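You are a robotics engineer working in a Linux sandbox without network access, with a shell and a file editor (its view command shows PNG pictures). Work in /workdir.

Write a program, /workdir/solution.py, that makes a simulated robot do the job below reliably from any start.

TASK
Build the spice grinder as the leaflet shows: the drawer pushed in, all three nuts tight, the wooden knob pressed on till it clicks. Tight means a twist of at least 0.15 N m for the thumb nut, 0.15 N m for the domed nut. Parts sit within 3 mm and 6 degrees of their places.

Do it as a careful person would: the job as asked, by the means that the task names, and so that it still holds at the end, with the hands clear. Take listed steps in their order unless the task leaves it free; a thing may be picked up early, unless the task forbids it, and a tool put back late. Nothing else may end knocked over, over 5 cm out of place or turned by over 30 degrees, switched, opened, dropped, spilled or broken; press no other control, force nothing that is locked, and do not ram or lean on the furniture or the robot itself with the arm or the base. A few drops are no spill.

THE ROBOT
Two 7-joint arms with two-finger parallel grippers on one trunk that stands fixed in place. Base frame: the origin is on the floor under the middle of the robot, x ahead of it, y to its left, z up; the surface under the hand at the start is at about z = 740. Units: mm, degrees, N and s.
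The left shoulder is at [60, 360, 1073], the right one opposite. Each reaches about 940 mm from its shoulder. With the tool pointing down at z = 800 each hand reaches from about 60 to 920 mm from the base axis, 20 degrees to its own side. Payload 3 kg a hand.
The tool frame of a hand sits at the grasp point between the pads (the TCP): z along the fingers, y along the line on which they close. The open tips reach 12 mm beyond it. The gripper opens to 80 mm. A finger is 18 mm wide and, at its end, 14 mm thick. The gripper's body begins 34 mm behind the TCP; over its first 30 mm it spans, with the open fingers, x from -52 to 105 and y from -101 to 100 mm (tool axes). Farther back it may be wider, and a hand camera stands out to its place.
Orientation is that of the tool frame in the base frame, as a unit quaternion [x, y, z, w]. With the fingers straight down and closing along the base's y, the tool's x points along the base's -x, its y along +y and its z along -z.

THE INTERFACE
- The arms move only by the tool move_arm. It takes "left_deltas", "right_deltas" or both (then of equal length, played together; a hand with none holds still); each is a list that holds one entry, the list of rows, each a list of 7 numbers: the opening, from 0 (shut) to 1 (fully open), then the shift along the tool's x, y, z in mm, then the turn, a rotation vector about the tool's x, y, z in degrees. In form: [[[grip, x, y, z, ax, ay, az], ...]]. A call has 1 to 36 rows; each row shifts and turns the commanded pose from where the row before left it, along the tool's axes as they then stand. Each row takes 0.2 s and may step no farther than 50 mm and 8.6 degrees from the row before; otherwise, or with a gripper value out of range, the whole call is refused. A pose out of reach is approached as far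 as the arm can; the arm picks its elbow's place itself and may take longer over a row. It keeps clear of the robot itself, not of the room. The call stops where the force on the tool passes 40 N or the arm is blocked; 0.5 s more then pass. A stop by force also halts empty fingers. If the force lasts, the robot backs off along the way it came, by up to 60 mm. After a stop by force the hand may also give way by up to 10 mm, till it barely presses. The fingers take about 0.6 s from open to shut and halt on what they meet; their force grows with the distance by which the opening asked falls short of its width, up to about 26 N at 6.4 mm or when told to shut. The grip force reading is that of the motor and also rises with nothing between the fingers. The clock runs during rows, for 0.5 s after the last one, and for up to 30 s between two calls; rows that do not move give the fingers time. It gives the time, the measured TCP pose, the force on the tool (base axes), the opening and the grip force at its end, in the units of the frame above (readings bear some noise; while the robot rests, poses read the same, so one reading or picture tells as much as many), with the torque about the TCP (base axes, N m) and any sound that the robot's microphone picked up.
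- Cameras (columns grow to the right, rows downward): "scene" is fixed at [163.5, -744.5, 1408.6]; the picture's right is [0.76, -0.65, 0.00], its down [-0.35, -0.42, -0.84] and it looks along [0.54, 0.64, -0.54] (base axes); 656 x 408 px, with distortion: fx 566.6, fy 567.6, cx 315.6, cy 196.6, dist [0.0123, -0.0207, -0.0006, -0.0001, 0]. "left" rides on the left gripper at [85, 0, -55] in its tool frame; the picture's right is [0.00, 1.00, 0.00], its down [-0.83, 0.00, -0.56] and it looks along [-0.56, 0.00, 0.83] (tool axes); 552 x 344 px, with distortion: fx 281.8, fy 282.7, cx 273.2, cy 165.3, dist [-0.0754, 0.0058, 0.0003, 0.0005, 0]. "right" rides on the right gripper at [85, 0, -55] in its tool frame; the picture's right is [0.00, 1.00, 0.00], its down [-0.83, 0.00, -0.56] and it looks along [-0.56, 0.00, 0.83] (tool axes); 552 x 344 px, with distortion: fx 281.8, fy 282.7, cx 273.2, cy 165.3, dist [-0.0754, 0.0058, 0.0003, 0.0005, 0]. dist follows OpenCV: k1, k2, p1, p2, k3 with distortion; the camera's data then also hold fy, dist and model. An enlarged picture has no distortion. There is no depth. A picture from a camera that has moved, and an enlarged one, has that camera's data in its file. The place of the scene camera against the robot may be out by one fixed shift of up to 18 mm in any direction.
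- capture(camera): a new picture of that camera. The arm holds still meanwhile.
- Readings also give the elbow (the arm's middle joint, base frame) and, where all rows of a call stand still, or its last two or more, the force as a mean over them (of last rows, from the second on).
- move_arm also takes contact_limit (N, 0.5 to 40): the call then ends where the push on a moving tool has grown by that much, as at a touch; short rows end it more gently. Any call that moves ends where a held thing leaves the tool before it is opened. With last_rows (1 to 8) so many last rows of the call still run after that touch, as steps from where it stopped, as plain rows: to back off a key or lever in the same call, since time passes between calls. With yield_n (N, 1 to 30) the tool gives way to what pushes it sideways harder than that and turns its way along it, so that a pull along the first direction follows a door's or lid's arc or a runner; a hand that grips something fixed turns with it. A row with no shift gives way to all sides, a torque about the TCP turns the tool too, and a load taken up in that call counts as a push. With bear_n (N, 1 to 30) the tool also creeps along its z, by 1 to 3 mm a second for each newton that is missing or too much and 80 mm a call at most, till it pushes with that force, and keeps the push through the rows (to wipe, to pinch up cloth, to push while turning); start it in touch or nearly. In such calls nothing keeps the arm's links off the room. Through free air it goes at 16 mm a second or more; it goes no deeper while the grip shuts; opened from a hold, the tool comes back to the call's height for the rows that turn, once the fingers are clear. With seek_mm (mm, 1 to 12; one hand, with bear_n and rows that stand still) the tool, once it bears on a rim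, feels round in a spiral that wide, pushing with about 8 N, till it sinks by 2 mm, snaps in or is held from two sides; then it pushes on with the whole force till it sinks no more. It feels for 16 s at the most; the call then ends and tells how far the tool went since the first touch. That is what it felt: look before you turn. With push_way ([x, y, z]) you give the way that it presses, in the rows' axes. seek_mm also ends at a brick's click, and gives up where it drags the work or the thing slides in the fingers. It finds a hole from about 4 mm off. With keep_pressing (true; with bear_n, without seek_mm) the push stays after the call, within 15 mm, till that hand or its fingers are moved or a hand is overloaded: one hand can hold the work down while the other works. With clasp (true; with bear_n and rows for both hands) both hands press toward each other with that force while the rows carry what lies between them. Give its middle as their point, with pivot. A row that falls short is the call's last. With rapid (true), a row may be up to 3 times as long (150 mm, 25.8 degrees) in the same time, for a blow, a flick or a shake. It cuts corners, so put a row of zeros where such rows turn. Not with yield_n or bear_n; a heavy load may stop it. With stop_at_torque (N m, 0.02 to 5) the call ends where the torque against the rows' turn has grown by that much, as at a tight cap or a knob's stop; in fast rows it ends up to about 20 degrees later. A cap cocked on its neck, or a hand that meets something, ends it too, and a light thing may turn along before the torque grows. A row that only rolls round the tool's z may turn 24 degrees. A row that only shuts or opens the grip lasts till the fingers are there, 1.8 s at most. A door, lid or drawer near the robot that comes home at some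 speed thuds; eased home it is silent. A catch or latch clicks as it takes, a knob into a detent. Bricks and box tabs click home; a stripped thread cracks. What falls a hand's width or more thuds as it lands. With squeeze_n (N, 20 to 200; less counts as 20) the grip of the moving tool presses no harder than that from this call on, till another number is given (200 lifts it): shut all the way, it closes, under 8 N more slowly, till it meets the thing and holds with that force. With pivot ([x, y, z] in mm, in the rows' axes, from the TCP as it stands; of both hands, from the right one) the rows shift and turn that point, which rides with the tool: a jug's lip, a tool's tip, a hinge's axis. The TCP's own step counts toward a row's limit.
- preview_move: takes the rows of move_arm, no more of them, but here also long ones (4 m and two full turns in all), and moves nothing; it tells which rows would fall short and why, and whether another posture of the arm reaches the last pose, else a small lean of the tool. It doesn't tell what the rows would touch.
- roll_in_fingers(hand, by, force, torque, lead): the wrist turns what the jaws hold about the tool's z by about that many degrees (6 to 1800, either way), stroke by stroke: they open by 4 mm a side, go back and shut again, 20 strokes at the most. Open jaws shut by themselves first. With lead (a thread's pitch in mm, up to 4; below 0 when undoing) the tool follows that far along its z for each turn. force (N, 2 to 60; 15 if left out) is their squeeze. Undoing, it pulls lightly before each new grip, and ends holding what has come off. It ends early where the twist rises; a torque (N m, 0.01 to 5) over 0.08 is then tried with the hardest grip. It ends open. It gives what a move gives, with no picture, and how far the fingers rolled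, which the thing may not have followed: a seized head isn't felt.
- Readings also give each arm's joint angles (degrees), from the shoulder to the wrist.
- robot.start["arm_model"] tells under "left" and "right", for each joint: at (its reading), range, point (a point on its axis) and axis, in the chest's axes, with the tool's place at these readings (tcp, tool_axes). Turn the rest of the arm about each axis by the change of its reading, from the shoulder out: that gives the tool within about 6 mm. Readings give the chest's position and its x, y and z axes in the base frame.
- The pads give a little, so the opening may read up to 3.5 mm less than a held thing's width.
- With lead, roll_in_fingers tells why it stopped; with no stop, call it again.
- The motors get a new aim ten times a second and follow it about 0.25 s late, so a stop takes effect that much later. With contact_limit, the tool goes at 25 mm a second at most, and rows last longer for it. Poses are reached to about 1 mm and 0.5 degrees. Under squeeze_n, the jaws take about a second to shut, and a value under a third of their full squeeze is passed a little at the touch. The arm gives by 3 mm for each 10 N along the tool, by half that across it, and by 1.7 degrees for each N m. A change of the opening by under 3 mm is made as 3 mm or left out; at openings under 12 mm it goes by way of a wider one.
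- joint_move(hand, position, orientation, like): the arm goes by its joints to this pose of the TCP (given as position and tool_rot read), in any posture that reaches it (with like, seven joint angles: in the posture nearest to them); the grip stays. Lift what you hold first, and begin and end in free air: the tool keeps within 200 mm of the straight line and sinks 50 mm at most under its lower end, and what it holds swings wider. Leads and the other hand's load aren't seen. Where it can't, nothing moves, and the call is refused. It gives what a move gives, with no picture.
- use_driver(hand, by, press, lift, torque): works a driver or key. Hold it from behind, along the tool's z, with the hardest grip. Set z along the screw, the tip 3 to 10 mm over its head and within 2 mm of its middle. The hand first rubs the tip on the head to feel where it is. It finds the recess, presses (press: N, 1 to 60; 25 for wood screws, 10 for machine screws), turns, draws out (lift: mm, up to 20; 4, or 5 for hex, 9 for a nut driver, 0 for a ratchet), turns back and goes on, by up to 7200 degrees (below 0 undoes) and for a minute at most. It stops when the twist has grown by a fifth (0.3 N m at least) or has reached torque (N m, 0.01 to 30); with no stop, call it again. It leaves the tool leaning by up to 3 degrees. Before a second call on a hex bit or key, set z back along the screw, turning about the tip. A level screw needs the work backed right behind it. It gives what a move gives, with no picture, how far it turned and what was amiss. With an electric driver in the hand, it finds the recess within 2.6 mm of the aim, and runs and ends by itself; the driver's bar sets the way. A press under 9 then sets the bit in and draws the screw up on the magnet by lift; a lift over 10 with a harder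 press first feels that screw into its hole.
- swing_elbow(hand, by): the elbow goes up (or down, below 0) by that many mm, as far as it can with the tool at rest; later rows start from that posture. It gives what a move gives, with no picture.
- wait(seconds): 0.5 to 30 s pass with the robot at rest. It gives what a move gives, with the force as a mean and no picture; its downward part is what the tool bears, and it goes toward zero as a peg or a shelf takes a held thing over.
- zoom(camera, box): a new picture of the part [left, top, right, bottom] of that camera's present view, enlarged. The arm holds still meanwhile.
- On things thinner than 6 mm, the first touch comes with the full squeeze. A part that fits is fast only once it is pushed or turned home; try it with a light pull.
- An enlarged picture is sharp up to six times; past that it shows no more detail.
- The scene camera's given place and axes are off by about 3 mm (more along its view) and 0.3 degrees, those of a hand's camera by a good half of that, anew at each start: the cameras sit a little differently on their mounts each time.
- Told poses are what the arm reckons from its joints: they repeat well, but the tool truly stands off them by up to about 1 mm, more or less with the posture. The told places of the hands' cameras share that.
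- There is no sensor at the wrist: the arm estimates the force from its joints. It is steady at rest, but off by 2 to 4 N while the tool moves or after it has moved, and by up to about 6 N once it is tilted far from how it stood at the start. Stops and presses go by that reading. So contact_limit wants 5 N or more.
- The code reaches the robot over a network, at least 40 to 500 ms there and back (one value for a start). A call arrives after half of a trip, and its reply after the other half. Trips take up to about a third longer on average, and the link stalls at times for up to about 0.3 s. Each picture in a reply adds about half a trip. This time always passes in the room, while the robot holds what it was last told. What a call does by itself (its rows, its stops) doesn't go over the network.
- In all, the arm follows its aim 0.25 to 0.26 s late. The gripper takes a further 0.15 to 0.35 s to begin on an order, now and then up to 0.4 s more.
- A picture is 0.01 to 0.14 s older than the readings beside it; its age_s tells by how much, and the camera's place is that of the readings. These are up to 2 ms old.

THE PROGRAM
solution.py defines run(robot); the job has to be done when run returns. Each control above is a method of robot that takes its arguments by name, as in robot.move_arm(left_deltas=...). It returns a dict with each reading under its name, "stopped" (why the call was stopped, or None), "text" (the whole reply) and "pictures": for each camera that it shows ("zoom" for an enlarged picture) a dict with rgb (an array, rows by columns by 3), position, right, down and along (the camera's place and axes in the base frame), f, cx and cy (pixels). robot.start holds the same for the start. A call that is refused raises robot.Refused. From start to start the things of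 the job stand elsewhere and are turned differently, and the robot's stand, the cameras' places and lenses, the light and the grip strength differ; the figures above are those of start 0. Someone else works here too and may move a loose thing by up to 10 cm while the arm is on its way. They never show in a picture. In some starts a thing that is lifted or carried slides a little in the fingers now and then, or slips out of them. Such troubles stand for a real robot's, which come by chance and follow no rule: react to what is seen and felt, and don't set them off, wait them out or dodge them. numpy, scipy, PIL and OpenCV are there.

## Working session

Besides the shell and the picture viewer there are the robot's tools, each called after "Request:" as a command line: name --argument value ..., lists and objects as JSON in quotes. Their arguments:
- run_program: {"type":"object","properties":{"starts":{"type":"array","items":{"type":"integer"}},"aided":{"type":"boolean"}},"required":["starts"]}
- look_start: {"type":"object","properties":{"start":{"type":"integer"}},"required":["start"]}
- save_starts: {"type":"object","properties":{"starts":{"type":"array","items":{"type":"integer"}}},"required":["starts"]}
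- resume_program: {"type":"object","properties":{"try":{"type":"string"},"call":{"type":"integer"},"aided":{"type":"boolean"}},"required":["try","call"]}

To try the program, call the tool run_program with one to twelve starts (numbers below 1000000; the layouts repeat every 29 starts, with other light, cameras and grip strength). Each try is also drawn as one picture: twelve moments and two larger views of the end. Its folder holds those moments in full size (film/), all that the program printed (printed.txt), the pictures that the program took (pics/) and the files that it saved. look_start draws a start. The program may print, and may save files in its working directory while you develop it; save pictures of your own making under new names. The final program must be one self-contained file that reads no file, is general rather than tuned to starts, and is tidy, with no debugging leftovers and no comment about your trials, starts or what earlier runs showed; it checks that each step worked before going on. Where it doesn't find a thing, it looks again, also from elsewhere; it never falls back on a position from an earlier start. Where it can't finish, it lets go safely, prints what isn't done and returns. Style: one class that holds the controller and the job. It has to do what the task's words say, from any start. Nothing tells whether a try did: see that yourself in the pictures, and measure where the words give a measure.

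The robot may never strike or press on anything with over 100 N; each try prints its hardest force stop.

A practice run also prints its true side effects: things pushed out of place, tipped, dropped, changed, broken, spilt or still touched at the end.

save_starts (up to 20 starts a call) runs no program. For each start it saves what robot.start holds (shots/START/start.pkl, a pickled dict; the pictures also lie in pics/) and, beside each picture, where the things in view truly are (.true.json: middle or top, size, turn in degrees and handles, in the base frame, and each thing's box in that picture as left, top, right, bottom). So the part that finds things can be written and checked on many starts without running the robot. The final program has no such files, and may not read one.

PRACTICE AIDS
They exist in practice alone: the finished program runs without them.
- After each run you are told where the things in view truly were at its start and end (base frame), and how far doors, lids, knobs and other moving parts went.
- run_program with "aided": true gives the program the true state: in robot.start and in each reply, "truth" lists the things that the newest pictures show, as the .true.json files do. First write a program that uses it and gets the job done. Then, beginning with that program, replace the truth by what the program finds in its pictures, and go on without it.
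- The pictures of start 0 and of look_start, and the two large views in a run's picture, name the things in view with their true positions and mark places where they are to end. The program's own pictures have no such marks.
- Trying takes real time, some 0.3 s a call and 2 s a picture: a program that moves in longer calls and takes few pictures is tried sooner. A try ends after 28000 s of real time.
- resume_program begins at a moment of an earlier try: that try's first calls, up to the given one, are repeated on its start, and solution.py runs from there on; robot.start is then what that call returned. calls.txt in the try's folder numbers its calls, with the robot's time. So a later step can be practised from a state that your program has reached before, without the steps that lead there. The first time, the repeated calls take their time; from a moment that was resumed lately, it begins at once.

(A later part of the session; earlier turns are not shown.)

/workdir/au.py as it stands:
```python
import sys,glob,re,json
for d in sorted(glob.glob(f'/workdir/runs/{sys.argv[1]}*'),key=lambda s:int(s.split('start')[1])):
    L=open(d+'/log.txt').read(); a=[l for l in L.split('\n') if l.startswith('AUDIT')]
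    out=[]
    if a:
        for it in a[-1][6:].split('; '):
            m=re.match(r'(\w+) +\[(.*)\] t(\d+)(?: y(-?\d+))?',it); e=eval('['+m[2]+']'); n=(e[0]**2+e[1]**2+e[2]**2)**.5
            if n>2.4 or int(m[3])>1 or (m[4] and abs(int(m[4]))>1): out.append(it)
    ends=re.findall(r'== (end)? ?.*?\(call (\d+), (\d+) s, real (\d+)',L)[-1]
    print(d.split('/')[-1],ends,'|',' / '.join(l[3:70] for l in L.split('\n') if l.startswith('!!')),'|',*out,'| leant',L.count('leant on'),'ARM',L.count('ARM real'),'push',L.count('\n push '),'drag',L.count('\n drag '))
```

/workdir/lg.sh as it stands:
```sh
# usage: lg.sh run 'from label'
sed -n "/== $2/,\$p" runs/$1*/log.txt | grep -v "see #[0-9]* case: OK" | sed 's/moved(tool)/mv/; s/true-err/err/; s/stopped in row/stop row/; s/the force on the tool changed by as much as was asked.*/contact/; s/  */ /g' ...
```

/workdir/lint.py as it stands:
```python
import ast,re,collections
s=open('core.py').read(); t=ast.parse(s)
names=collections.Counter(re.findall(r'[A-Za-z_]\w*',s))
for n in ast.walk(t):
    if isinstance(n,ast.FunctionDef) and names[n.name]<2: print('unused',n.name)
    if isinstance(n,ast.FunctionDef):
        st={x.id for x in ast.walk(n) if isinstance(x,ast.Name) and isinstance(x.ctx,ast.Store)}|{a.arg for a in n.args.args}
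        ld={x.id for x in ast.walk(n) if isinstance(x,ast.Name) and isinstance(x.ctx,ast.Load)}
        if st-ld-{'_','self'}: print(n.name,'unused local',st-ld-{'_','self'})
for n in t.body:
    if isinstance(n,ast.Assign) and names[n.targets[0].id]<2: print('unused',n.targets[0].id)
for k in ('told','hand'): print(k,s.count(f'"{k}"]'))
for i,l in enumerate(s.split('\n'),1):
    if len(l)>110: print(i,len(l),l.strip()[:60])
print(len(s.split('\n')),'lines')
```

```bash
cd /workdir && python au.py 070 | cut -c1-330
```

```text
070_start93 ('end', '883', '1915', '1470') | find: not found: drawer / find: not found: drawer / case: the case was held up on its way / first thumb nut: the first thumb nut slipped out of the fingers | | leant 0 ARM 0 push 0 drag 0
070_start118 ('end', '733', '1719', '1371') |  | | leant 0 ARM 0 push 0 drag 0
070_start119 ('end', '636', '1313', '1179') |  | | leant 0 ARM 0 push 0 drag 0
070_start120 ('end', '675', '1370', '1159') |  | | leant 0 ARM 0 push 0 drag 0
070_start121 ('end', '800', '1673', '1329') | drawer: the drawer slipped out of the fingers / first thumb nut: the first thumb nut slipped out of the fingers / first thumb nut: the first thumb nut slipped out of the fingers | | leant 0 ARM 0 push 0 drag 0
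070_start123 ('end', '717', '1489', '1364') | case: the bushing is not where it was | | leant 0 ARM 0 push 0 drag 0
070_start124 ('end', '731', '1482', '1261') | case: the bushing slipped out of the fingers | | leant 0 ARM 0 push 0 drag 0
070_start125 ('end', '892', '1754', '1461') | case: the drawer slipped out of the fingers / drawer: the drawer slipped out of the fingers / collar: the collar slipped out of the fingers / knob: the knob slipped out of the fingers | | leant 0 ARM 0 push 0 drag 0
070_start126 ('end', '797', '1850', '1436') | drawer: the drawer slipped out of the fingers / ring: the ring slipped out of the fingers / hopper: the hopper is not where it was | | leant 0 ARM 0 push 0 drag 0
070_start127 ('end', '663', '1558', '1244') |  | | leant 0 ARM 0 push 0 drag 0
070_start128 ('end', '911', '1750', '1421') | case: the case was held up on its way / push: the drawer is not home / domed nut: the domed nut slipped out of the fingers / domed nut: the domed nut slipped out of the fingers | | leant 0 ARM 0 push 0 drag 0
070_start129 ('end', '671', '1443', '1198') |  | | leant 0 ARM 0 push 0 drag 0
```

```bash
cd /workdir && export OMP_NUM_THREADS=1 && python -c "import dv"; python lint.py; wc -l src/*; sh lg.sh 070_start93 case | head -60
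```

```text
unused __init__
told 0
hand 13
2420 lines
   209 src/10_geometry.py
    89 src/20_parts.py
   194 src/25_holds.py
   128 src/30_edges.py
   175 src/40_search.py
   165 src/50_arm.py
   549 src/60_robot.py
   905 src/70_job.py
  2414 total
== case (call 112, 227 s, real 404)
 pick collar right at [591. -6. 754.] heading 75 lean [0. 0. 0.]
 #115 248s l {'by': 11.61056978911256} p[450.5, 512.4, 1125.3] F[-0.5, 0.1, -2.2] gap 80.0 
 see #121 collar: OK q0.62 c0.61 [589.68 -7.32 740.1 ] y0.00 t0.11 mv [ 1.77 1.28 -0.1 ] [ 0. -0.11 0. ] err [-0.32 -1.33 0.6 ] yaw -31.0 tilt 0
 #124 260s r {'contact_limit': 10} p[589.2, -7.1, 754.4] F[0.2, 0.8, -1.2] gap 56.0 
 gap 37.8
 put down [ 500. -100. 740.] y-60.00 t0.00
 see #129 collar: OK q0.51 c0.70 [ 500.2 -100.64 756.79] y-59.71 t0.17 mv [-0.14 0.13 1.21] [-0.04 -0.16 -0. ] err [ 0.19 -1.64 -0.71] yaw -90.0 tilt 0
 #133 273s r {'contact_limit': 6} p[499.6, -100.2, 755.0] F[0.4, 0.9, -0.5] gap 37.8 stop row 5 (right hand): contact
 pick case left at [525. 92. 823.] heading -2 lean [-0. 0. 0.]
 #149 299s l {'contact_limit': 10} p[525.5, 92.6, 822.8] F[0.3, -1.4, -0.7] gap 52.0 
 gap 42.8
 slide [560. 60. 740.] y-120.00 t0.00
 #155 310s l {} p[586.7, 44.6, 828.0] F[-3.6, 2.4, -3.5] gap 43.4 stop row 24 (left hand): the force on the tool passed its limit at 40 N (the reading 
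!! case: the case was held up on its way
== RECOVER (call 158, 314 s, real 456)
 survey {'leafle': (955.0, -248.0, -87), 'case': (556.0, 70.0, -133), 'hopper': (593.0, 353.0, 0), 'bridge': (774.0, -219.0, 77), 'rest': (746.0, -214.0, 77), 'crank': (5
== RECOVERED (call 178, 342 s, real 474)
== drawer (call 178, 342 s, real 480)
 pick drawer left at [879. 123. 778.] heading -14 lean [ -0. -20. -0.]
 see #185 drawer: OK q0.67 c0.34 [889.99 79.68 740.03] y-103.69 t0.12 mv [ 0.75 -0.51 -0.3 ] [-0. -0.12 0.05] err [ 0.94 -0.32 0.38] yaw -104.0 tilt 0
 #187 370s l {'contact_limit': 10} p[877.6, 122.8, 777.9] F[-2.1, 0.3, -2.0] gap 21.6 
 gap 4.8
 put down [ 460.86 -320.23 740. ] y-105.00 t0.00
 see #195 drawer: OK q0.59 c0.47 [ 461.19 -320.44 757.97] y-104.62 t0.15 mv [-0.19 0.19 -0.13] [-0.27 -0.02 -0.12] err [ 1.18 -0.49 -0.67] yaw -105.0 tilt 0
 #198 389s l {'contact_limit': 6} p[450.0, -277.6, 778.3] F[-2.1, -0.2, 2.6] gap 4.8 
 #204 401s l {'by': 26.395777331927093} p[445.5, 314.1, 976.5] F[-0.1, -0.5, 0.0] gap 13.6 
 #206 405s l {'by': 11.998859814124899} p[449.7, 502.6, 1048.3] F[0.1, -1.3, -0.2] gap 13.6 
 pick drawer right at [ 450. -278. 776.] heading -15 lean [0. 0. 0.]
 see #217 drawer: OK q0.67 c0.56 [ 458.01 -321.24 740.49] y-105.53 t0.23 mv [ 2.96 -0.93 -0.48] [0.04 0.23 0.49] err [ 0.1 -1.25 0.85] yaw -105.0 tilt 0
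 #220 428s r {'contact_limit': 10} p[447.6, -278.4, 775.8] F[-0.4, 1.5, -0.1] gap 22.0 
 gap 4.8
 see #229 drawer: OK q0.68 c0.23 [450.67 167.42 763.92] y-132.79 t0.71 mv [-0.09 0.37 -0.27] [-0.41 0.08 -0.28] err [ 1.47 -1.77 1.28] yaw -133.0 tilt 1
 #234 454s r {'contact_limit': 12} p[486.2, 185.4, 790.5] F[1.4, 1.8, -1.8] gap 4.8 
 #235 457s r {'contact_limit': 12, 'yield_n': 3} p[520.6, 153.3, 790.9] F[1.8, 4.4, -2.6] gap 4.8 
== push (call 237, 460 s, real 529)
 see #240 drawer: OK q0.68 c0.23 [510.31 108.65 754.2 ] y-132.42 t0.25 mv [-0.49 0.28 0.71] [-0.05 -0.3 -0.32] err [ 1.33 -3.44 0.56] yaw -132.0 tilt 0
 sighted drawer True [ -0.08 -60.95 15.37] y0.60 t0.40
 #243 468s r {'contact_limit': 10} p[444.1, 169.7, 784.2] F[-0.9, 0.5, -0.8] gap 0.0 
 #244 474s r {'contact_limit': 8} p[485.4, 130.9, 782.2] F[-1.2, 2.2, -0.4] gap 0.0 stop row 21 (right hand): contact
 see #248 drawer: OK q0.72 c0.56 [539.14 82.38 754.28] y-133.20 t0.87 mv [-0.55 -0.2 -1.06] [0.13 1.07 0.06] err [ 0.43 -2.78 0.63] yaw -133.0 tilt 0
 sighted drawer True [ 0.2 -21.75 15.56] y-0.06 t1.08
== ring (call 248, 477 s, real 537)
 pick ring right at [676. -65. 766.] heading -0 lean [0. 0. 0.]
 see #253 ring: OK q0.83 c0.67 [675.51 -64.82 739.58] y-0.00 t0.11 mv [0.32 0.33 0.42] [ 0.06 -0.09 -0. ] err [ 0.5 -1.81 -0.67] yaw 136.0 tilt 0
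 #257 490s r {'contact_limit': 10} p[674.8, -64.5, 765.2] F[0.4, 1.8, -0.5] gap 68.8 
 gap 50.0
 see #266 ring: OK q0.74 c0.71 [554.12 66.46 896.65] y1.72 t0.59 mv [0.73 0.04 0.45] [ 0.22 -0.07 -0. ] err [ 1.08 -2.44 -0.6 ] yaw 138.0 tilt 0
 see #272 ring: OK q0.66 c0.53 [554.48 68.49 828.71] y1.72 t0.31 mv [ 0.19 0.03 -0.17] [0.03 0.02 0. ] err [ 0.42 -1.49 -1.54] yaw 137.0 tilt 0
 #275 513s r {'contact_limit': 6} p[556.3, 68.9, 835.5] F[0.4, 2.7, 2.0] gap 50.0 
 see #279 ring: OK q0.73 c0.49 [555.63 68.62 809.04] y1.65 t0.23 mv [-0.41 0.15 0.61] [-0.02 -0.26 -0. ] err [ 0.6 -1.35 -1.21] yaw 137.0 tilt 0
 sighted ring True [-0.39 0.18 69.89] y135.00 t0.26
== shaft (call 279, 517 s, real 559)
 pick shaft left at [722. 243. 815.] heading -0 lean [0. 0. 0.]
 see #289 shaft: OK q0.46 c0.55 [723.25 243.32 739.76] y-0.02 t0.30 mv [-0.84 -0.01 0.24] [-0.23 -0.19 0.01] err [1.08 0.11 0.26] yaw -69.0 tilt 0
 #291 539s l {'contact_limit': 10} p[723.2, 242.6, 814.5] F[-1.2, 0.2, -1.3] gap 27.6 
 gap 11.0
 see #300 shaft: OK q0.55 c0.49 [553.49 69.13 897.45] y1.94 t1.11 mv [1.44 0.44 0.06] [-0.39 0.73 0. ] err [ 0.47 -0.09 -0.06] yaw -67.0 tilt 1
 see #305 shaft: OK q0.64 c0.55 [554.83 70.55 841.04] y2.07 t1.32 mv [ 0.35 0.04 -0.92] [-0.07 -1.01 0. ] err [-0.34 -0.27 0.53] yaw -67.0 tilt 1
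 #307 560s l {'contact_limit': 6} p[557.2, 71.1, 884.7] F[-1.8, 1.3, 3.4] gap 11.0 
```

```bash
cd /workdir && ls; grep -n "def slide_case" -A75 src/70_job.py
```

```text
a.pkl
a.txt
au.py
b.pkl
b.txt
bias.pkl
build.py
core.py
d1.txt
d1_old.txt
d2.txt
d2_old.txt
devhooks.py
dry.py
dry2.py
dry3.py
dry_.py
dv.py
e1.py
e2.py
ed.py
fallback_045.py
feat.pkl
fl.txt
geo.py
got0.pkl
got1.pkl
got10.pkl
got11.pkl
got12.pkl
got13.pkl
got14.pkl
got15.pkl
got16.pkl
got17.pkl
got18.pkl
got19.pkl
got2.pkl
got3.pkl
got4.pkl
got5.pkl
got6.pkl
got7.pkl
got8.pkl
got9.pkl
lg.sh
lib0.py
lint.py
m1.png
m2.png
mont.py
o1.txt
o2.txt
p.out
p1.py
p2.py
p3.py
pics
poses.pkl
runs
shots
sm.sh
solution.py
src
src_v1
src_v2
src_v3
src_v4
src_v5
src_v6
src_v7
start0
t1.py
t10.py
t11.py
t12.py
t13.py
t14.py
t15.py
t16.py
t17.py
t18.py
t19.py
t2.py
t20.py
t21.py
t22.py
t23.py
t24.py
t25.py
t26.py
t27.py
t27b.py
t28.py
t29.py
t3.py
t30.py
t31.py
t32.py
t33.py
t34.py
t35.py
t36.py
t37.py
t38.py
t39.py
t4.py
t40.py
t41.py
t42.py
t43.py
t44.py
t45.py
t46.py
t47.py
t48.py
t5.py
t50.py
t51.py
t52.py
t53.py
t54.py
t55.py
t56.py
t57.py
t58.py
t59.py
t6.py
t60.py
t61.py
t7.py
t8.py
t9.py
t_drawer.txt
t_hopper.txt
t_ring.txt
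t_shaft.txt
tab.py
tb.txt
tune.py
tune2.py
tune_bushing.pkl
tune_crank.pkl
tune_drawer.pkl
tune_hopper.pkl
tune_ring.pkl
tune_shaft.pkl
vf.py
vv.py
58:    def slide_case(self, goal):
59-        """The case is too heavy to hang from its rim, so it is drawn over the table."""
60-        hand = self.load["hand"]
61-        grasp = self.load["grasp"] = inv(self.loose["case"]) @ self.tool(hand)
62-        path = [pose @ grasp for pose in [self.loose["case"], *table_path(self.loose["case"], goal, 6, 2.5)]]
63-        arrived = self.follow(hand, [raised(pose, 5) for pose in path] + [raised(path[-1], 2), path[-1]])
64-        self.let_go()
65-        self.check_case(hand, slewed=True)
66-        if not arrived:
67-            raise RuntimeError("the case was held up on its way")
68-
69-    def push_case(self, hand, push, goal):
70-        """With parts on it the case has no rim to hold, so open fingers push it by a wall."""
71-        self.make_way(hand, *HANDS)
72-        self.opening[hand] = 80.0
73-        self.approach = hand, self.loose["case"] @ push
74-        self.travel(hand, self.loose["case"] @ push @ shift(z=-45))
75-        self.close_in(hand, self.loose["case"] @ push)
76-        way = (goal - self.loose["case"])[:2, 3]
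77-        self.move(hand, shift(*10 * way / norm(way)) @ goal @ push, step=5, contact_limit=30)
78-        self.loose["case"] = on_table(*(self.tool(hand) @ inv(push))[:2, 3], yaw_of(goal))
79-        self.withdraw(hand, 45)
80-        self.stand_by(hand)
81-        self.survey()
82-
83-    def drag(self, name, hand, touch, way):
84-        """Press on a part with shut fingers, and draw it over the table."""
85-        self.make_way(hand, *HANDS)
86-        self.opening[hand], self.wanted, self.approach = 0.0, name, (hand, touch)
87-        self.travel(hand, raised(touch, 20))
88-        self.move(hand, raised(touch, -3), step=3, contact_limit=6)
89-        start = self.tool(hand)
90-        self.bear_down(hand, [start] * 3 + between(start, shift(*way) @ start, 5), 10)
91-        self.move(hand, raised(self.tool(hand), 40), step=10)
92-        self.set_opening(hand, 80)
93-        self.loose[name] = shift(*way) @ self.loose[name]
94-        self.review(name)
95-
96-    # ------------------------------------------------------------ thinking ahead
97-
98-    def kept_free(self, case, lane):
99-        """The room that is needed to bring the case to a pose, and to work on it there."""
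100-        rooms = placed([CASE_ROOM, *DRAWER_ROOM] if lane else [CASE_ROOM], case)
101-        return rooms + [room for pose in table_path(self.loose["case"], case, 25, 12)
102-                        for room in placed([SLIDING_ROOM], pose)]
103-
104-    def free_places(self, name, case, lying=False):
105-        """Spots where a part is handy and in no one's way, each as poses with their costs."""
106-        own, points = cloud(name), self.points(name)
107-        middle = (own[:, :2].min(axis=0) + own[:, :2].max(axis=0)) / 2
108-        radius = norm(own[:, :2] - middle, axis=1).max()
109-        if lying:
110-            radius = max(radius, np.ptp(own[:, 2]) / 2) + 15
111-        spots = np.array([(x, y, TABLE_Z + np.ptp(own[:, 2]))
112-                          for x in range(440, 741, 20) for y in range(-440, 441, 20)])
113-        gaps = [cKDTree(points[points[:, 2] > TABLE_Z + z, :2]).query(spots[:, :2])[0] - margin
114-                for z, margin in ((-5, 25), (35, 45))]
115-        gaps += [distance_to(room, carry(inv(room["frame"]), spots))
116-                 for room in self.kept_free(case, "drawer" not in self.fitted)]
117-        free = np.min(gaps, axis=0) - radius
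118-        costs = (norm(spots - self.pose_of(name)[:3, 3], axis=1) / 80 + np.abs(spots[:, 1]) / 200
119-                 + np.maximum(0, 35 - free) / 6)
120-        yaws = (-45, 0, 45, 135, 180, 225)
121-        if is_round(name) or name == "drawer":
122-            yaws = range(0, 360, 30) if is_round(name) else range(-135, -44, 30)
123-        chosen = []
124-        for k in np.argsort(costs):
125-            if free[k] > 0 and all(norm(spots[k] - spots[other]) > 60 for other in chosen):
126-                chosen.append(k)
127-        return [[(on_table(*spots[k, :2], yaw) @ shift(*-middle), costs[k]) for yaw in yaws]
128-                for k in chosen]
129-
130-    def covered(self, name):
131-        """Whether another part lies on a part; where the crank overlaps one, it is the crank."""
132-        lifted = raised(self.loose[name], 7)
133-        points = self.points(name, *self.fitted, "case", "rest")
```

```bash
cd /workdir && sh lg.sh 070_start128 case | head -30; for s in 125 126; do grep -n "passed its limit" -B8 -A3 $(ls -d */070_start$s 070_start$s 2>/dev/null | head -1)/log.txt | cut -c1-220; done
```

```text
== case (call 13, 10 s, real 163)
 pick drawer right at [546. -2. 776.] heading 173 lean [0. 0. 0.]
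 see #23 drawer: OK q0.63 c0.61 [528.81 39.19 740.71] y83.25 t0.23 mv [ 0.2 -0.35 -0.71] [0.14 0.18 0.18] err [-0.27 -0.86 1.07] yaw 83.0 tilt 0
 #28 60s r {'contact_limit': 10} p[546.1, -1.6, 776.0] F[0.8, 0.5, 1.0] gap 21.8 
 gap 4.6
 put down [ 500.63 -360.63 740. ] y-135.00 t0.00
 see #35 drawer: OK q0.71 c0.52 [ 501.04 -360.79 758.7 ] y-134.66 t0.07 mv [ 0.02 0.22 -0.72] [-0.21 0.01 -0.15] err [ 0.02 -0.77 1.06] yaw -135.0 tilt 0
 #37 75s r {'contact_limit': 6} p[512.6, -318.2, 775.9] F[0.1, 0.0, -0.2] gap 4.6 stop row 5 (right hand): contact
 pick case left at [492. 240. 823.] heading -73 lean [0. 0. 0.]
 #41 81s r {'by': 11.490877606313688} p[480.8, -419.7, 975.1] F[-1.5, 0.8, -0.7] gap 13.6 
 #43 85s r {'by': 17.34214074435522} p[450.7, -518.9, 1160.0] F[-0.6, -0.6, 1.4] gap 13.6 
 #52 95s l {'contact_limit': 10} p[492.3, 240.0, 823.1] F[-0.8, -1.1, 0.5] gap 51.8 
 gap 42.9
 slide [620. 40. 740.] y-135.00 t0.00
 #55 106s l {} p[629.2, 29.7, 829.7] F[-1.1, 2.0, -3.2] gap 43.0 stop row 9 (left hand): the force on the tool passed its limit at 40 N (the readings 
!! case: the case was held up on its way
== RECOVER (call 58, 109 s, real 265)
 #64 120s l {'by': 18.159005227621492} p[450.4, 519.0, 1160.6] F[0.3, -2.1, 0.0] gap 80.0 
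 survey {'leafle': (953.0, -196.0, -91), 'case': (609.0, 64.0, -152), 'drawer': (500.0, -362.0, -135), 'hopper': (730.0, 426.0, 0), 'bridge': (746.0, -208.0, 85), 'rest':
== RECOVERED (call 79, 135 s, real 290)
 pick knob right at [550. -68. 759.] heading 61 lean [ 0. -10. 0.]
 see #87 knob: OK q0.65 c0.71 [565.36 -74.37 750.76] y151.24 t80.06 mv [-1.11 1.01 0.35] [-0.05 0. -0.09] err [-0.61 0.4 -0.05] yaw -29.0 tilt 80
 #89 161s r {'contact_limit': 10} p[548.9, -65.8, 759.2] F[0.1, -0.2, 0.7] gap 57.0 
 gap 36.8
 put down [455.68 -89.06 750.91] y150.00 t80.09
 see #95 knob: FAIL q0.28 c0.64 [455.9 -88.43 771.95] y150.37 t79.98 mv [-0.47 0.03 -2.07] [0.06 0.56 0.09] err [ 0.16 -0.26 -0.83] yaw 157.0 tilt 91
 #98 171s r {'contact_limit': 6} p[439.9, -80.3, 757.5] F[0.4, 0.5, 0.5] gap 36.8 stop row 6 (right hand): contact
 see #104 knob: OK q0.65 c0.77 [456.71 -93.67 750.25] y150.62 t80.18 mv [ 0.02 -0.32 0.98] [0.36 0.57 0.34] err [-0.17 0.28 -0.6 ] yaw -78.0 tilt 80
== drawer (call 107, 185 s, real 372)
 pick drawer right at [ 512. -319. 776.] heading -45 lean [0. 0. 0.]
114-   #312 473s r {'bear_n': 12} p[697.4, 32.2, 890.4] F[-0.5, -1.7, 11.4] gap 0.0  
115-  see #315 case: OK q0.84 c0.31 [660.71  20.67 739.77] y17.07 t0.07 moved(tool) [-0.11 -0.17 -0.13] [-0.   -0.03  0.01] true-err [-0.21  0.64  0.27] yaw 17.0 tilt 0
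116-  see #316 bridge: OK q0.58 c0.74 [661.51  19.83 867.33] y-162.53 t2.49 moved(tool) [-0.01 -0.26  0.29] [ 0.79 -0.38  0.01] true-err [ 1.39 -0.06 -2.82] yaw 18.0 tilt 0
117-  sighted bridge True [  0.39  -0.96 127.56] y-179.60 t2.55
118-  see #318 case: OK q0.66 c0.64 [661.94  20.92 739.57] y17.23 t0.12 moved(tool) [-1.25  0.19  0.2 ] [-0.02 -0.18 -0.17] true-err [0.81 0.85 0.07] yaw 17.0 tilt 0
119-  see #319 bridge: OK q0.70 c0.70 [662.12  20.   867.73] y-162.44 t2.91 moved(tool) [ 0.24  0.01 -0.6 ] [0.53 0.12 0.08] true-err [ 1.99  0.15 -2.41] yaw 18.0 tilt 0
120-  sighted bridge True [  0.15  -0.89 128.16] y-179.67 t2.88
121-   #323 483s r {'contact_limit': 6} p[626.0, 9.0, 890.4] F[0.2, -1.5, 1.0] gap 0.0 stopped in row 4 (right hand): the force on the tool changed by as much as was asked; the  
122:   #324 485s r {'bear_n': 12} p[625.6, 8.8, 884.5] F[-1.1, -0.9, 1.4] gap 0.0 stopped in row 5 (right hand): the force on the tool passed its limit at 40 N (the reading 
123-  see #327 case: OK q0.64 c0.64 [661.78  20.33 739.56] y17.14 t0.08 moved(tool) [ 0.19 -0.57  0.01] [0.   0.04 0.09] true-err [0.7  0.27 0.06] yaw 17.0 tilt 0
124-  see #328 bridge: OK q0.61 c0.62 [661.56  20.56 864.29] y-162.87 t2.94 moved(tool) [0.44 1.17 3.43] [0.46 0.75 0.36] true-err [ 0.48 -0.25  0.15] yaw 17.0 tilt 0
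125-  sighted bridge True [  0.02   0.34 124.73] y179.99 t2.96
220-   #597 1361s r {'bear_n': 5} p[621.1, 2.2, 904.8] F[-1.1, -2.5, 4.1] gap 21.7  
221-  see #600 case: OK q0.83 c0.56 [619.81   2.24 739.82] y-17.95 t0.14 moved(tool) [-0.46  0.19 -0.29] [-0.01 -0.04 -0.06] true-err [ 0.67 -0.86  0.32] yaw -18.0 tilt 0
222-  see #601 crank: OK q0.63 c0.56 [620.42   3.17 894.87] y107.61 t13.23 moved(tool) [-1.33 -1.13 -4.95] [ 0.38 13.2  -7.72] true-err [-0.44 -0.29 -0.03] yaw 108.0 tilt 13
223-  sighted crank True [  0.51   1.37 155.04] y125.58 t13.27
224-== domed nut (call 601, 1364 s, real 1056)
225- pick domed nut right at [ 819. -244.  755.] heading -0 lean [-0.  0.  0.]
226-  see #606 domed nut: OK q0.79 c0.61 [ 820.32 -242.63  740.1 ] y-0.00 t0.08 moved(tool) [-1.59  1.15 -0.1 ] [ 0.01 -0.07  0.  ] true-err [ 1.31 -0.63  0.5 ] yaw 24.0 tilt 0
227-   #611 1381s r {'contact_limit': 10} p[820.8, -242.2, 755.3] F[0.0, -0.2, -0.9] gap 41.6  
228:   #613 1384s r {} p[820.4, -242.8, 754.9] F[0.8, -0.3, -0.5] gap 24.1 stopped in row 1 (right hand): the force on the tool passed its limit at 40 N (the reading 
229-  gap 24.1
230-  see #620 case: OK q0.86 c0.54 [619.04   1.57 740.03] y-17.94 t0.07 moved(tool) [ 0.89 -0.49 -0.2 ] [ 0.1   0.07 -0.01] true-err [-0.03 -1.39  0.53] yaw -18.0 tilt 0
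231-  see #621 domed nut: OK q0.81 c0.75 [618.14   0.47 922.04] y12.17 t1.15 moved(tool) [ 1.46 -0.09 -0.84] [ 0.23  0.87 -0.  ] true-err [-0.7  -0.44  0.44] yaw 37.0 tilt 2
```

```bash
cd /workdir && for s in 93 128 125 126; do echo == $s; grep -n "passed its limit" runs/070_start$s/log.txt | cut -c1-700; done; ls runs/070_start93 | head -30; cat src/60_robot.py | sed -n 1,140p
```

```text
== 93
25:   #155 310s l {} p[586.7, 44.6, 828.0] F[-3.6, 2.4, -3.5] gap 43.4 stopped in row 24 (left hand): the force on the tool passed its limit at 40 N (the reading 
== 128
18:   #55 106s l {} p[629.2, 29.7, 829.7] F[-1.1, 2.0, -3.2] gap 43.0 stopped in row 9 (left hand): the force on the tool passed its limit at 40 N (the readings 
== 125
122:   #324 485s r {'bear_n': 12} p[625.6, 8.8, 884.5] F[-1.1, -0.9, 1.4] gap 0.0 stopped in row 5 (right hand): the force on the tool passed its limit at 40 N (the reading 
== 126
228:   #613 1384s r {} p[820.4, -242.8, 754.9] F[0.8, -0.3, -0.5] gap 24.1 stopped in row 1 (right hand): the force on the tool passed its limit at 40 N (the reading 
calls.txt
film
film.png
log.txt
pics
printed.txt
solution.py
state0000.pkl
state0036.pkl
state0068.pkl
state0095.pkl
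state0112.pkl
state0158.pkl
state0178.pkl
state0237.pkl
state0248.pkl
state0279.pkl
state0311.pkl
state0340.pkl
state0373.pkl
state0389.pkl
state0428.pkl
state0506.pkl
state0521.pkl
state0551.pkl
state0578.pkl
state0604.pkl
state0627.pkl
state0659.pkl
state0689.pkl

# ---------------------------------------------------------------- the robot and the job

CAMERA_MOUNT = shift(85, 0, -55) @ turn(y=-34.21) @ turn(z=90)
STANDBY = {"left": shift(450, 520, 1160) @ DOWN, "right": shift(450, -520, 1160) @ DOWN}
# Rounds of looks over the table: x, lean, y of the left hand, y of the right hand.
SURVEYS = (
    ((480, 20, 380, -60), (690, 0, 380, -60), (690, 0, 120, -330), (480, 20, 120, -330)),
    ((420, 15, 20, -450), (740, 10, 220, -250), (740, 10, 480, -150), (420, 15, 480, 20)),
)
SIDESTEPS = ((0, 0), (-40, 25), (0, -45), (10, 45))
SEARCH_ORDER = ("leaflet", "case", "drawer", "hopper", "bridge", "rest", "crank", "ring", "knob",
                "collar", "bushing", "first thumb nut", "second thumb nut", "domed nut", "shaft")
# In the case's frame: room to work round it, to slide it, and to bring the drawer.
CASE_ROOM = block(None, 110, 102, (-30, 300))
SLIDING_ROOM = block(None, 88, 80, (-30, 300))
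DRAWER_ROOM = (block(None, (-58, 80), (-222, 0), (11, 300)),
               block(None, (-115, 160), (-290, 0), (70, 300)))
# The fingers that stop the crank straddle its far end; that hand lies below the other one.
CRANK_FORK = shift(THROW + 1, 0, -3) @ turn(z=180) @ DOWN @ turn(y=-75)
UNDER_CRANK = list(itertools.product((66, 77, 88, 99), (-8, 8), range(-135, 0, 12)))
# For each way in which the case can be pushed, how far from its middle the fingers meet it.
WALLS = {0: 62, 90: 66.3, 180: 62, 270: 58}
HIGH = TABLE_Z + 235
FARTHEST = 980
SURROUNDINGS = list(itertools.product((-18, 18), (-18, 18), (-25, 8)))
# The way of the drawer's leading corner into the case: shifts from its seat, and the drawer's turn.
DRAWER_ENTRY = ((-3, -110, 2, 5), (-3, -102, 2, 5), (-3, -100, 0, 5), (-3, -94, 0, 5),
                (1.6, -94, 0, 5), (1.6, -94, 0, 2.5), (1.6, -94, 0, 0), (0.5, -86, 0, 0))
PECKS = ((0, 0), (1.5, 0), (-1.5, 0), (0, 1.3), (0, -1.3), (3, 0), (-3, 0))


class GrinderBuilder:
    """Drives both arms and builds the grinder. A step that fails raises RuntimeError."""

    def __init__(self, robot):
        self.robot = robot
        self.reading = dict(robot.start)
        self.arms = {hand: arm_model(robot.start, hand) for hand in HANDS}
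        self.opening = dict.fromkeys(HANDS, 80.0)
        self.lens = {}
        self.camera_fix = {}
        self.table_colour = {}
        self.loose = {}
        self.fitted = {}
        self.load = None
        self.clicked = False
        self.righted = False
        self.lenient = False
        self.misses = 0
        self.flats = 0.0
        self.wanted = None
        self.approach = None
        self.mishaps = []
        self.headroom = 0
        self.reserve = 0

    # ------------------------------------------------------------ moving

    def call(self, control, **arguments):
        reply = getattr(self.robot, control)(**arguments)
        self.reading.update(reply)
        self.clicked |= bool(re.search("heard:.*(snap|click)", reply["text"]))
        return reply

    def tool(self, hand):
        pose = shift(*self.reading[hand + "_position"])
        pose[:3, :3] = Rotation.from_quat(self.reading[hand + "_tool_rot"]).as_matrix()
        return pose

    def gap(self, hand):
        return self.reading[hand + "_finger_gap"]

    def rows(self, hand, poses):
        steps = [inv(a) @ b for a, b in zip([self.tool(hand)] + poses, poses)]
        return [[self.opening[hand] / 80, *map(float, step[:3, 3]), *map(float, rotation_of(step))]
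                for step in steps]

    def follow(self, hand, poses, **options):
        """Move through poses; tells whether the hand got there without a stop."""
        while poses:
            poses = between(self.tool(hand), poses[0], 48)[:-1] + poses
            chunk, poses = poses[:36], poses[36:]
            reply = self.call("move_arm", **{hand + "_deltas": [self.rows(hand, chunk)]}, **options)
            if self.carried(hand) and not self.opening[hand]:
                self.check_grip(reply["stopped"])
            allowed = 4 if "out of reach" in reply["text"] else np.inf if options else 12
            if reply["stopped"] or norm((self.tool(hand) - chunk[-1])[:3, 3]) > allowed:
                return False
        return True

    def move(self, hand, pose, step=40.0, **options):
        return self.follow(hand, between(self.tool(hand), pose, step), **options)

    def stay(self, hand, rows=1, **options):
        return self.follow(hand, [self.tool(hand)] * rows, **options)

    def set_opening(self, hand, opening):
        self.opening[hand] = float(opening)
        self.stay(hand)

    def settle(self, hand, pose):
        """Repeat a short move until the measured pose is the one asked for."""
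        for _ in range(4):
            error = inv(self.tool(hand)) @ pose
            if max(norm(error[:2, 3]), abs(error[2, 3]) / 2, norm(rotation_of(error))) < 0.55:
                break
            if not self.move(hand, pose):
                raise RuntimeError(f"the {hand} hand does not get where it should")

    def withdraw(self, hand, distance):
        self.move(hand, self.tool(hand) @ shift(z=-distance), step=15)

    # ------------------------------------------------------------ where things are

    def pose_of(self, name):
        if self.load and self.load["name"] == name:
            return self.tool(self.load["hand"]) @ inv(self.load["grasp"])
        return self.pose_of("case") @ self.fitted[name] if name in self.fitted else self.loose[name]

    def names(self, *without):
        return [name for name in [*self.loose, *self.fitted] if name not in without]

    def body(self, name):
        """A thing's solids in its own frame; the case's include what has been fitted to it."""
        parts = self.fitted.items() if name == "case" else ()
        return SOLIDS[name] + [s for part, pose in parts for s in placed(SOLIDS[part], pose)]

    def solids(self, *without):
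        return [s for name in self.names(*without) for s in placed(SOLIDS[name], self.pose_of(name))]

    def points(self, *without):
        """Points to keep clear of. No hand gets under the fitted crank, as hands come from above."""
        points = [carry(self.pose_of(name), cloud(name)) for name in self.names(*without)]
        if "crank" in self.fitted and "crank" not in without:
            points.append(carry(self.pose_of("crank"), UNDER_CRANK))
        return np.vstack(points)

    def obstacles(self):
        return self.points(self.load and self.load["name"]) if self.loose else np.zeros((0, 3))
```

```bash
cd /workdir && for s in 93 128 125 126; do echo == $s; grep -n "passed its limit" -r runs/070_start$s/calls.txt runs/070_start$s/printed.txt | cut -c1-600; tail -3 runs/070_start$s/printed.txt | cut -c1-300; done; sed -n 150,158p runs/070_start93/calls.txt | cut -c1-400; cat devhooks.py | head -90
```

```text
== 93
find: not found: drawer
case: the case was held up on its way
first thumb nut: the first thumb nut slipped out of the fingers
== 128
push: the drawer is not home
domed nut: the domed nut slipped out of the fingers
domed nut: the domed nut slipped out of the fingers
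== 125
drawer: the drawer slipped out of the fingers
collar: the collar slipped out of the fingers
knob: the knob slipped out of the fingers
== 126
drawer: the drawer slipped out of the fingers
ring: the ring slipped out of the fingers
hopper: the hopper is not where it was
150 299.8 s move_arm
151 300.9 s move_arm
152 301.9 s move_arm
153 302.9 s move_arm
154 304.6 s move_arm
155 310.1 s move_arm
156 312.1 s move_arm
157 313.7 s move_arm
158 314.0 s capture
import pickle, time, os, traceback, glob
np.set_printoptions(precision=2, suppress=True, linewidth=200)
LOG = open('log.txt', 'w', buffering=1)
VIEWS = []
def log(*a): LOG.write(" ".join(map(str, a)) + "\n")
_print = print
def print(*a):
    _print(*a); log('!!', *a)
    import sys
    if sys.exc_info()[0] not in (None, RuntimeError): log(traceback.format_exc()[-900:])
def show(P): return 'None' if P is None else f"{P[:3,3].round(2)} y{yaw_of(P):.2f} t{tilt_of(P):.2f}"
_fit = fit_pose; LAST = {}
def fit_pose(*a, **k):
    P, q = _fit(*a, **k); (q > LAST.get('q', -1)) and LAST.update(q=q, P=P); return P, q
_share = colour_share
def colour_share(*a):
    c = _share(*a); LAST['c'] = c; return c
TRUE = {'spice grinder case':'case','grinder drawer':'drawer','grinding ring':'ring','cone shaft':'shaft','copper hopper':'hopper','iron bridge':'bridge','white bushing':'bushing','notched collar':'collar','red crank':'crank','domed nut':'domed nut','wooden knob':'knob','thumb nut':'thumb nut'}
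class Dev(GrinderBuilder):
    n = 0; truth = {}; nv = 0; t0 = time.time()
    def call(self, control, **kw):
        r = super().call(control, **kw); self.n += 1
        seen = {}
        if self.trace is not None:
            h = 'left' if 'left_deltas' in kw else 'right'; self.trace.append(f"{r[h+'_finger_gap']}/{r[h+'_wrist_torque'][2]}")
        for t in r.get('truth') or []: seen.setdefault(TRUE.get(t['name']), []).append(t)
        self.truth.update(seen)
        extra = ' | '.join(l[:200] for l in r['text'].split('\n') if not l.startswith(('left_','right_','chest','clock','left joints','right joints','stops so','stopped')))
        if control not in ('capture', 'zoom'):
            hs = [kw['hand']] if 'hand' in kw else [h for h in HANDS if h + '_deltas' in kw]; h = (hs + ["left"])[0]
            opts = {k: v for k, v in kw.items() if not k.endswith('deltas') and k not in ('hand', 'push_way')}
            if hs and self.loose and len(hs) == 1:
                J = np.array([r[h + '_joint angles']]); M = solve_arm(self.arms[h], [self.tool(h)])[0]; pts = self.obstacles()
                cr, cm = np.min(forearm_clearance(self.arms[h], J, pts)), np.min(forearm_clearance(self.arms[h], M, pts))
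                if VERBOSE or cr < 10 or 'leant' in extra: extra += f" ARM real {J[0].round().tolist()} c{cr:.0f} model {M[0].round().tolist()} c{cm:.0f} el {self.drift(h)[0].round().tolist()}"
            if r['stopped'] or extra or opts or VERBOSE:
                log(f"   #{self.n} {r['clock']:.0f}s {h[0]} {opts} p{r[h+'_position']} F{r[h+'_wrist_force']} gap {r[h+'_finger_gap']} {(r['stopped'] or '')[:90]} {extra}")
        return r
    def look(self, hand, around=None):
        v = super().look(hand, around); self.nv += 1; v['n'] = self.n
        pickle.dump(dict({k: x for k, x in v.items() if k != 'rgb'}, png=cv2.imencode('.png', v['rgb'][..., ::-1])[1], poses={n: self.pose_of(n) for n in self.names()}, truth=dict(self.truth), load=self.load, fitted=dict(self.fitted)), open(f'v{self.n:04}.pkl', 'wb'))
        return v
    def measure(self, name, views, *a, **k):
        LAST.clear(); P0 = self.pose_of(name); P = super().measure(name, views, *a, **k)
        if views:
            Q = LAST['P']; T = self.truth.get('thumb nut' if 'thumb' in name else name); s = ''
            if T:
                size = max(x['high'][2] for x in SOLIDS[name][:2] if x['frame'][2,2] > .9) if name not in ('case', 'crank') else 147 if name == 'case' else 25
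                c = carry(Q, (44 * (name == 'crank'), 0, size / 2)); t = min(T, key=lambda t: norm(c - t['centre']))
                s = f"true-err {c - t['centre']} yaw {t['yaw']} tilt {t['tilt']}"
            d = inv(views[0]['tool'])[:3, :3]
            log(f"  see #{views[-1]['n']} {name}: {'OK' if P is not None else 'FAIL'} q{LAST['q']:.2f} c{LAST['c']:.2f} {show(Q)} moved(tool) {d @ (Q - P0)[:3, 3]} {d @ rotation_of(Q @ inv(P0))} {s}")
        return P
    def settle(self, hand, pose):
        n = self.n; super().settle(hand, pose); e = inv(pose) @ self.tool(hand)
        if self.n - n > 4 or VERBOSE: log(f"  settle {self.n - n} calls err {e[:3,3]} {rotation_of(e)}")
    def pick(self, name, hand, way):
        P = self.loose[name] @ way['taken']; h, lean = heading_and_lean(P)
        log(f" pick {name} {hand} at {P[:3,3].round(0)} heading {h:.0f} lean {lean.round(0)}"); super().pick(name, hand, way); log(f"  gap {self.gap(hand)}")
    def put_down(self, goal): log(f" put down {show(goal)}"); super().put_down(goal)
    def slide_case(self, goal): log(f" slide {show(goal)}"); super().slide_case(goal)
    def push_case(self, hand, push, goal): log(f" push {hand} {show(goal)} {heading_and_lean(goal @ push)}"); super().push_case(hand, push, goal)
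    def drag(self, name, hand, touch, way): log(f" drag {name} {hand} {touch[:3,3]} {heading_and_lean(touch)} {way}"); super().drag(name, hand, touch, way)
    def survey(self):
        v = super().survey(); log(' survey', {n[:6]: (*P[:2, 3].round().tolist(), round(yaw_of(P))) for n, P in self.loose.items()}); return v
    def sighted(self, hand, name, **k):
        ok = super().sighted(hand, name, **k); log(f"  sighted {name} {ok} {show(self.fitted[name])}"); return ok
    def wring(self, hand):
        self.trace = []; ok = super().wring(hand); log('  wring', ok, *self.trace); self.trace = None; return ok
    trace = None
    def recover(self):
        self.mark('RECOVER'); super().recover(); self.mark('RECOVERED')
    def attempt(self, label, step):
        self.mark(label); return super().attempt(label, step)
    STATE = ('opening', 'camera_fix', 'table_colour', 'loose', 'fitted', 'load', 'arms', 'n', 'lens', 'reading', 'clicked', 'flats', 'mishaps', 'wanted')
    def mark(self, label):
        log(f"== {label} (call {self.n}, {self.reading['clock']:.0f} s, real {time.time() - self.t0:.0f})")
        pickle.dump({k: getattr(self, k, None) for k in self.STATE} | dict(reading={k: v for k, v in self.reading.items() if k not in ('pictures', 'truth')}), open(f'state{self.n:04}.pkl', 'wb'))
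    def devrun(self, first=None, last=None, retry=True):
        go = first is None
        for label, step in self.steps():
            go = go or label == first
            if go:
                try:
                    if retry:
                        if not self.attempt(label, step): return self.audit()
                    else: self.mark(label); step()
                except Exception: log(traceback.format_exc()[-900:]); print('FAILED', label); return
                if label == last: break
        if last is None: self.clear_hands(); self.stand_by(*HANDS)
```

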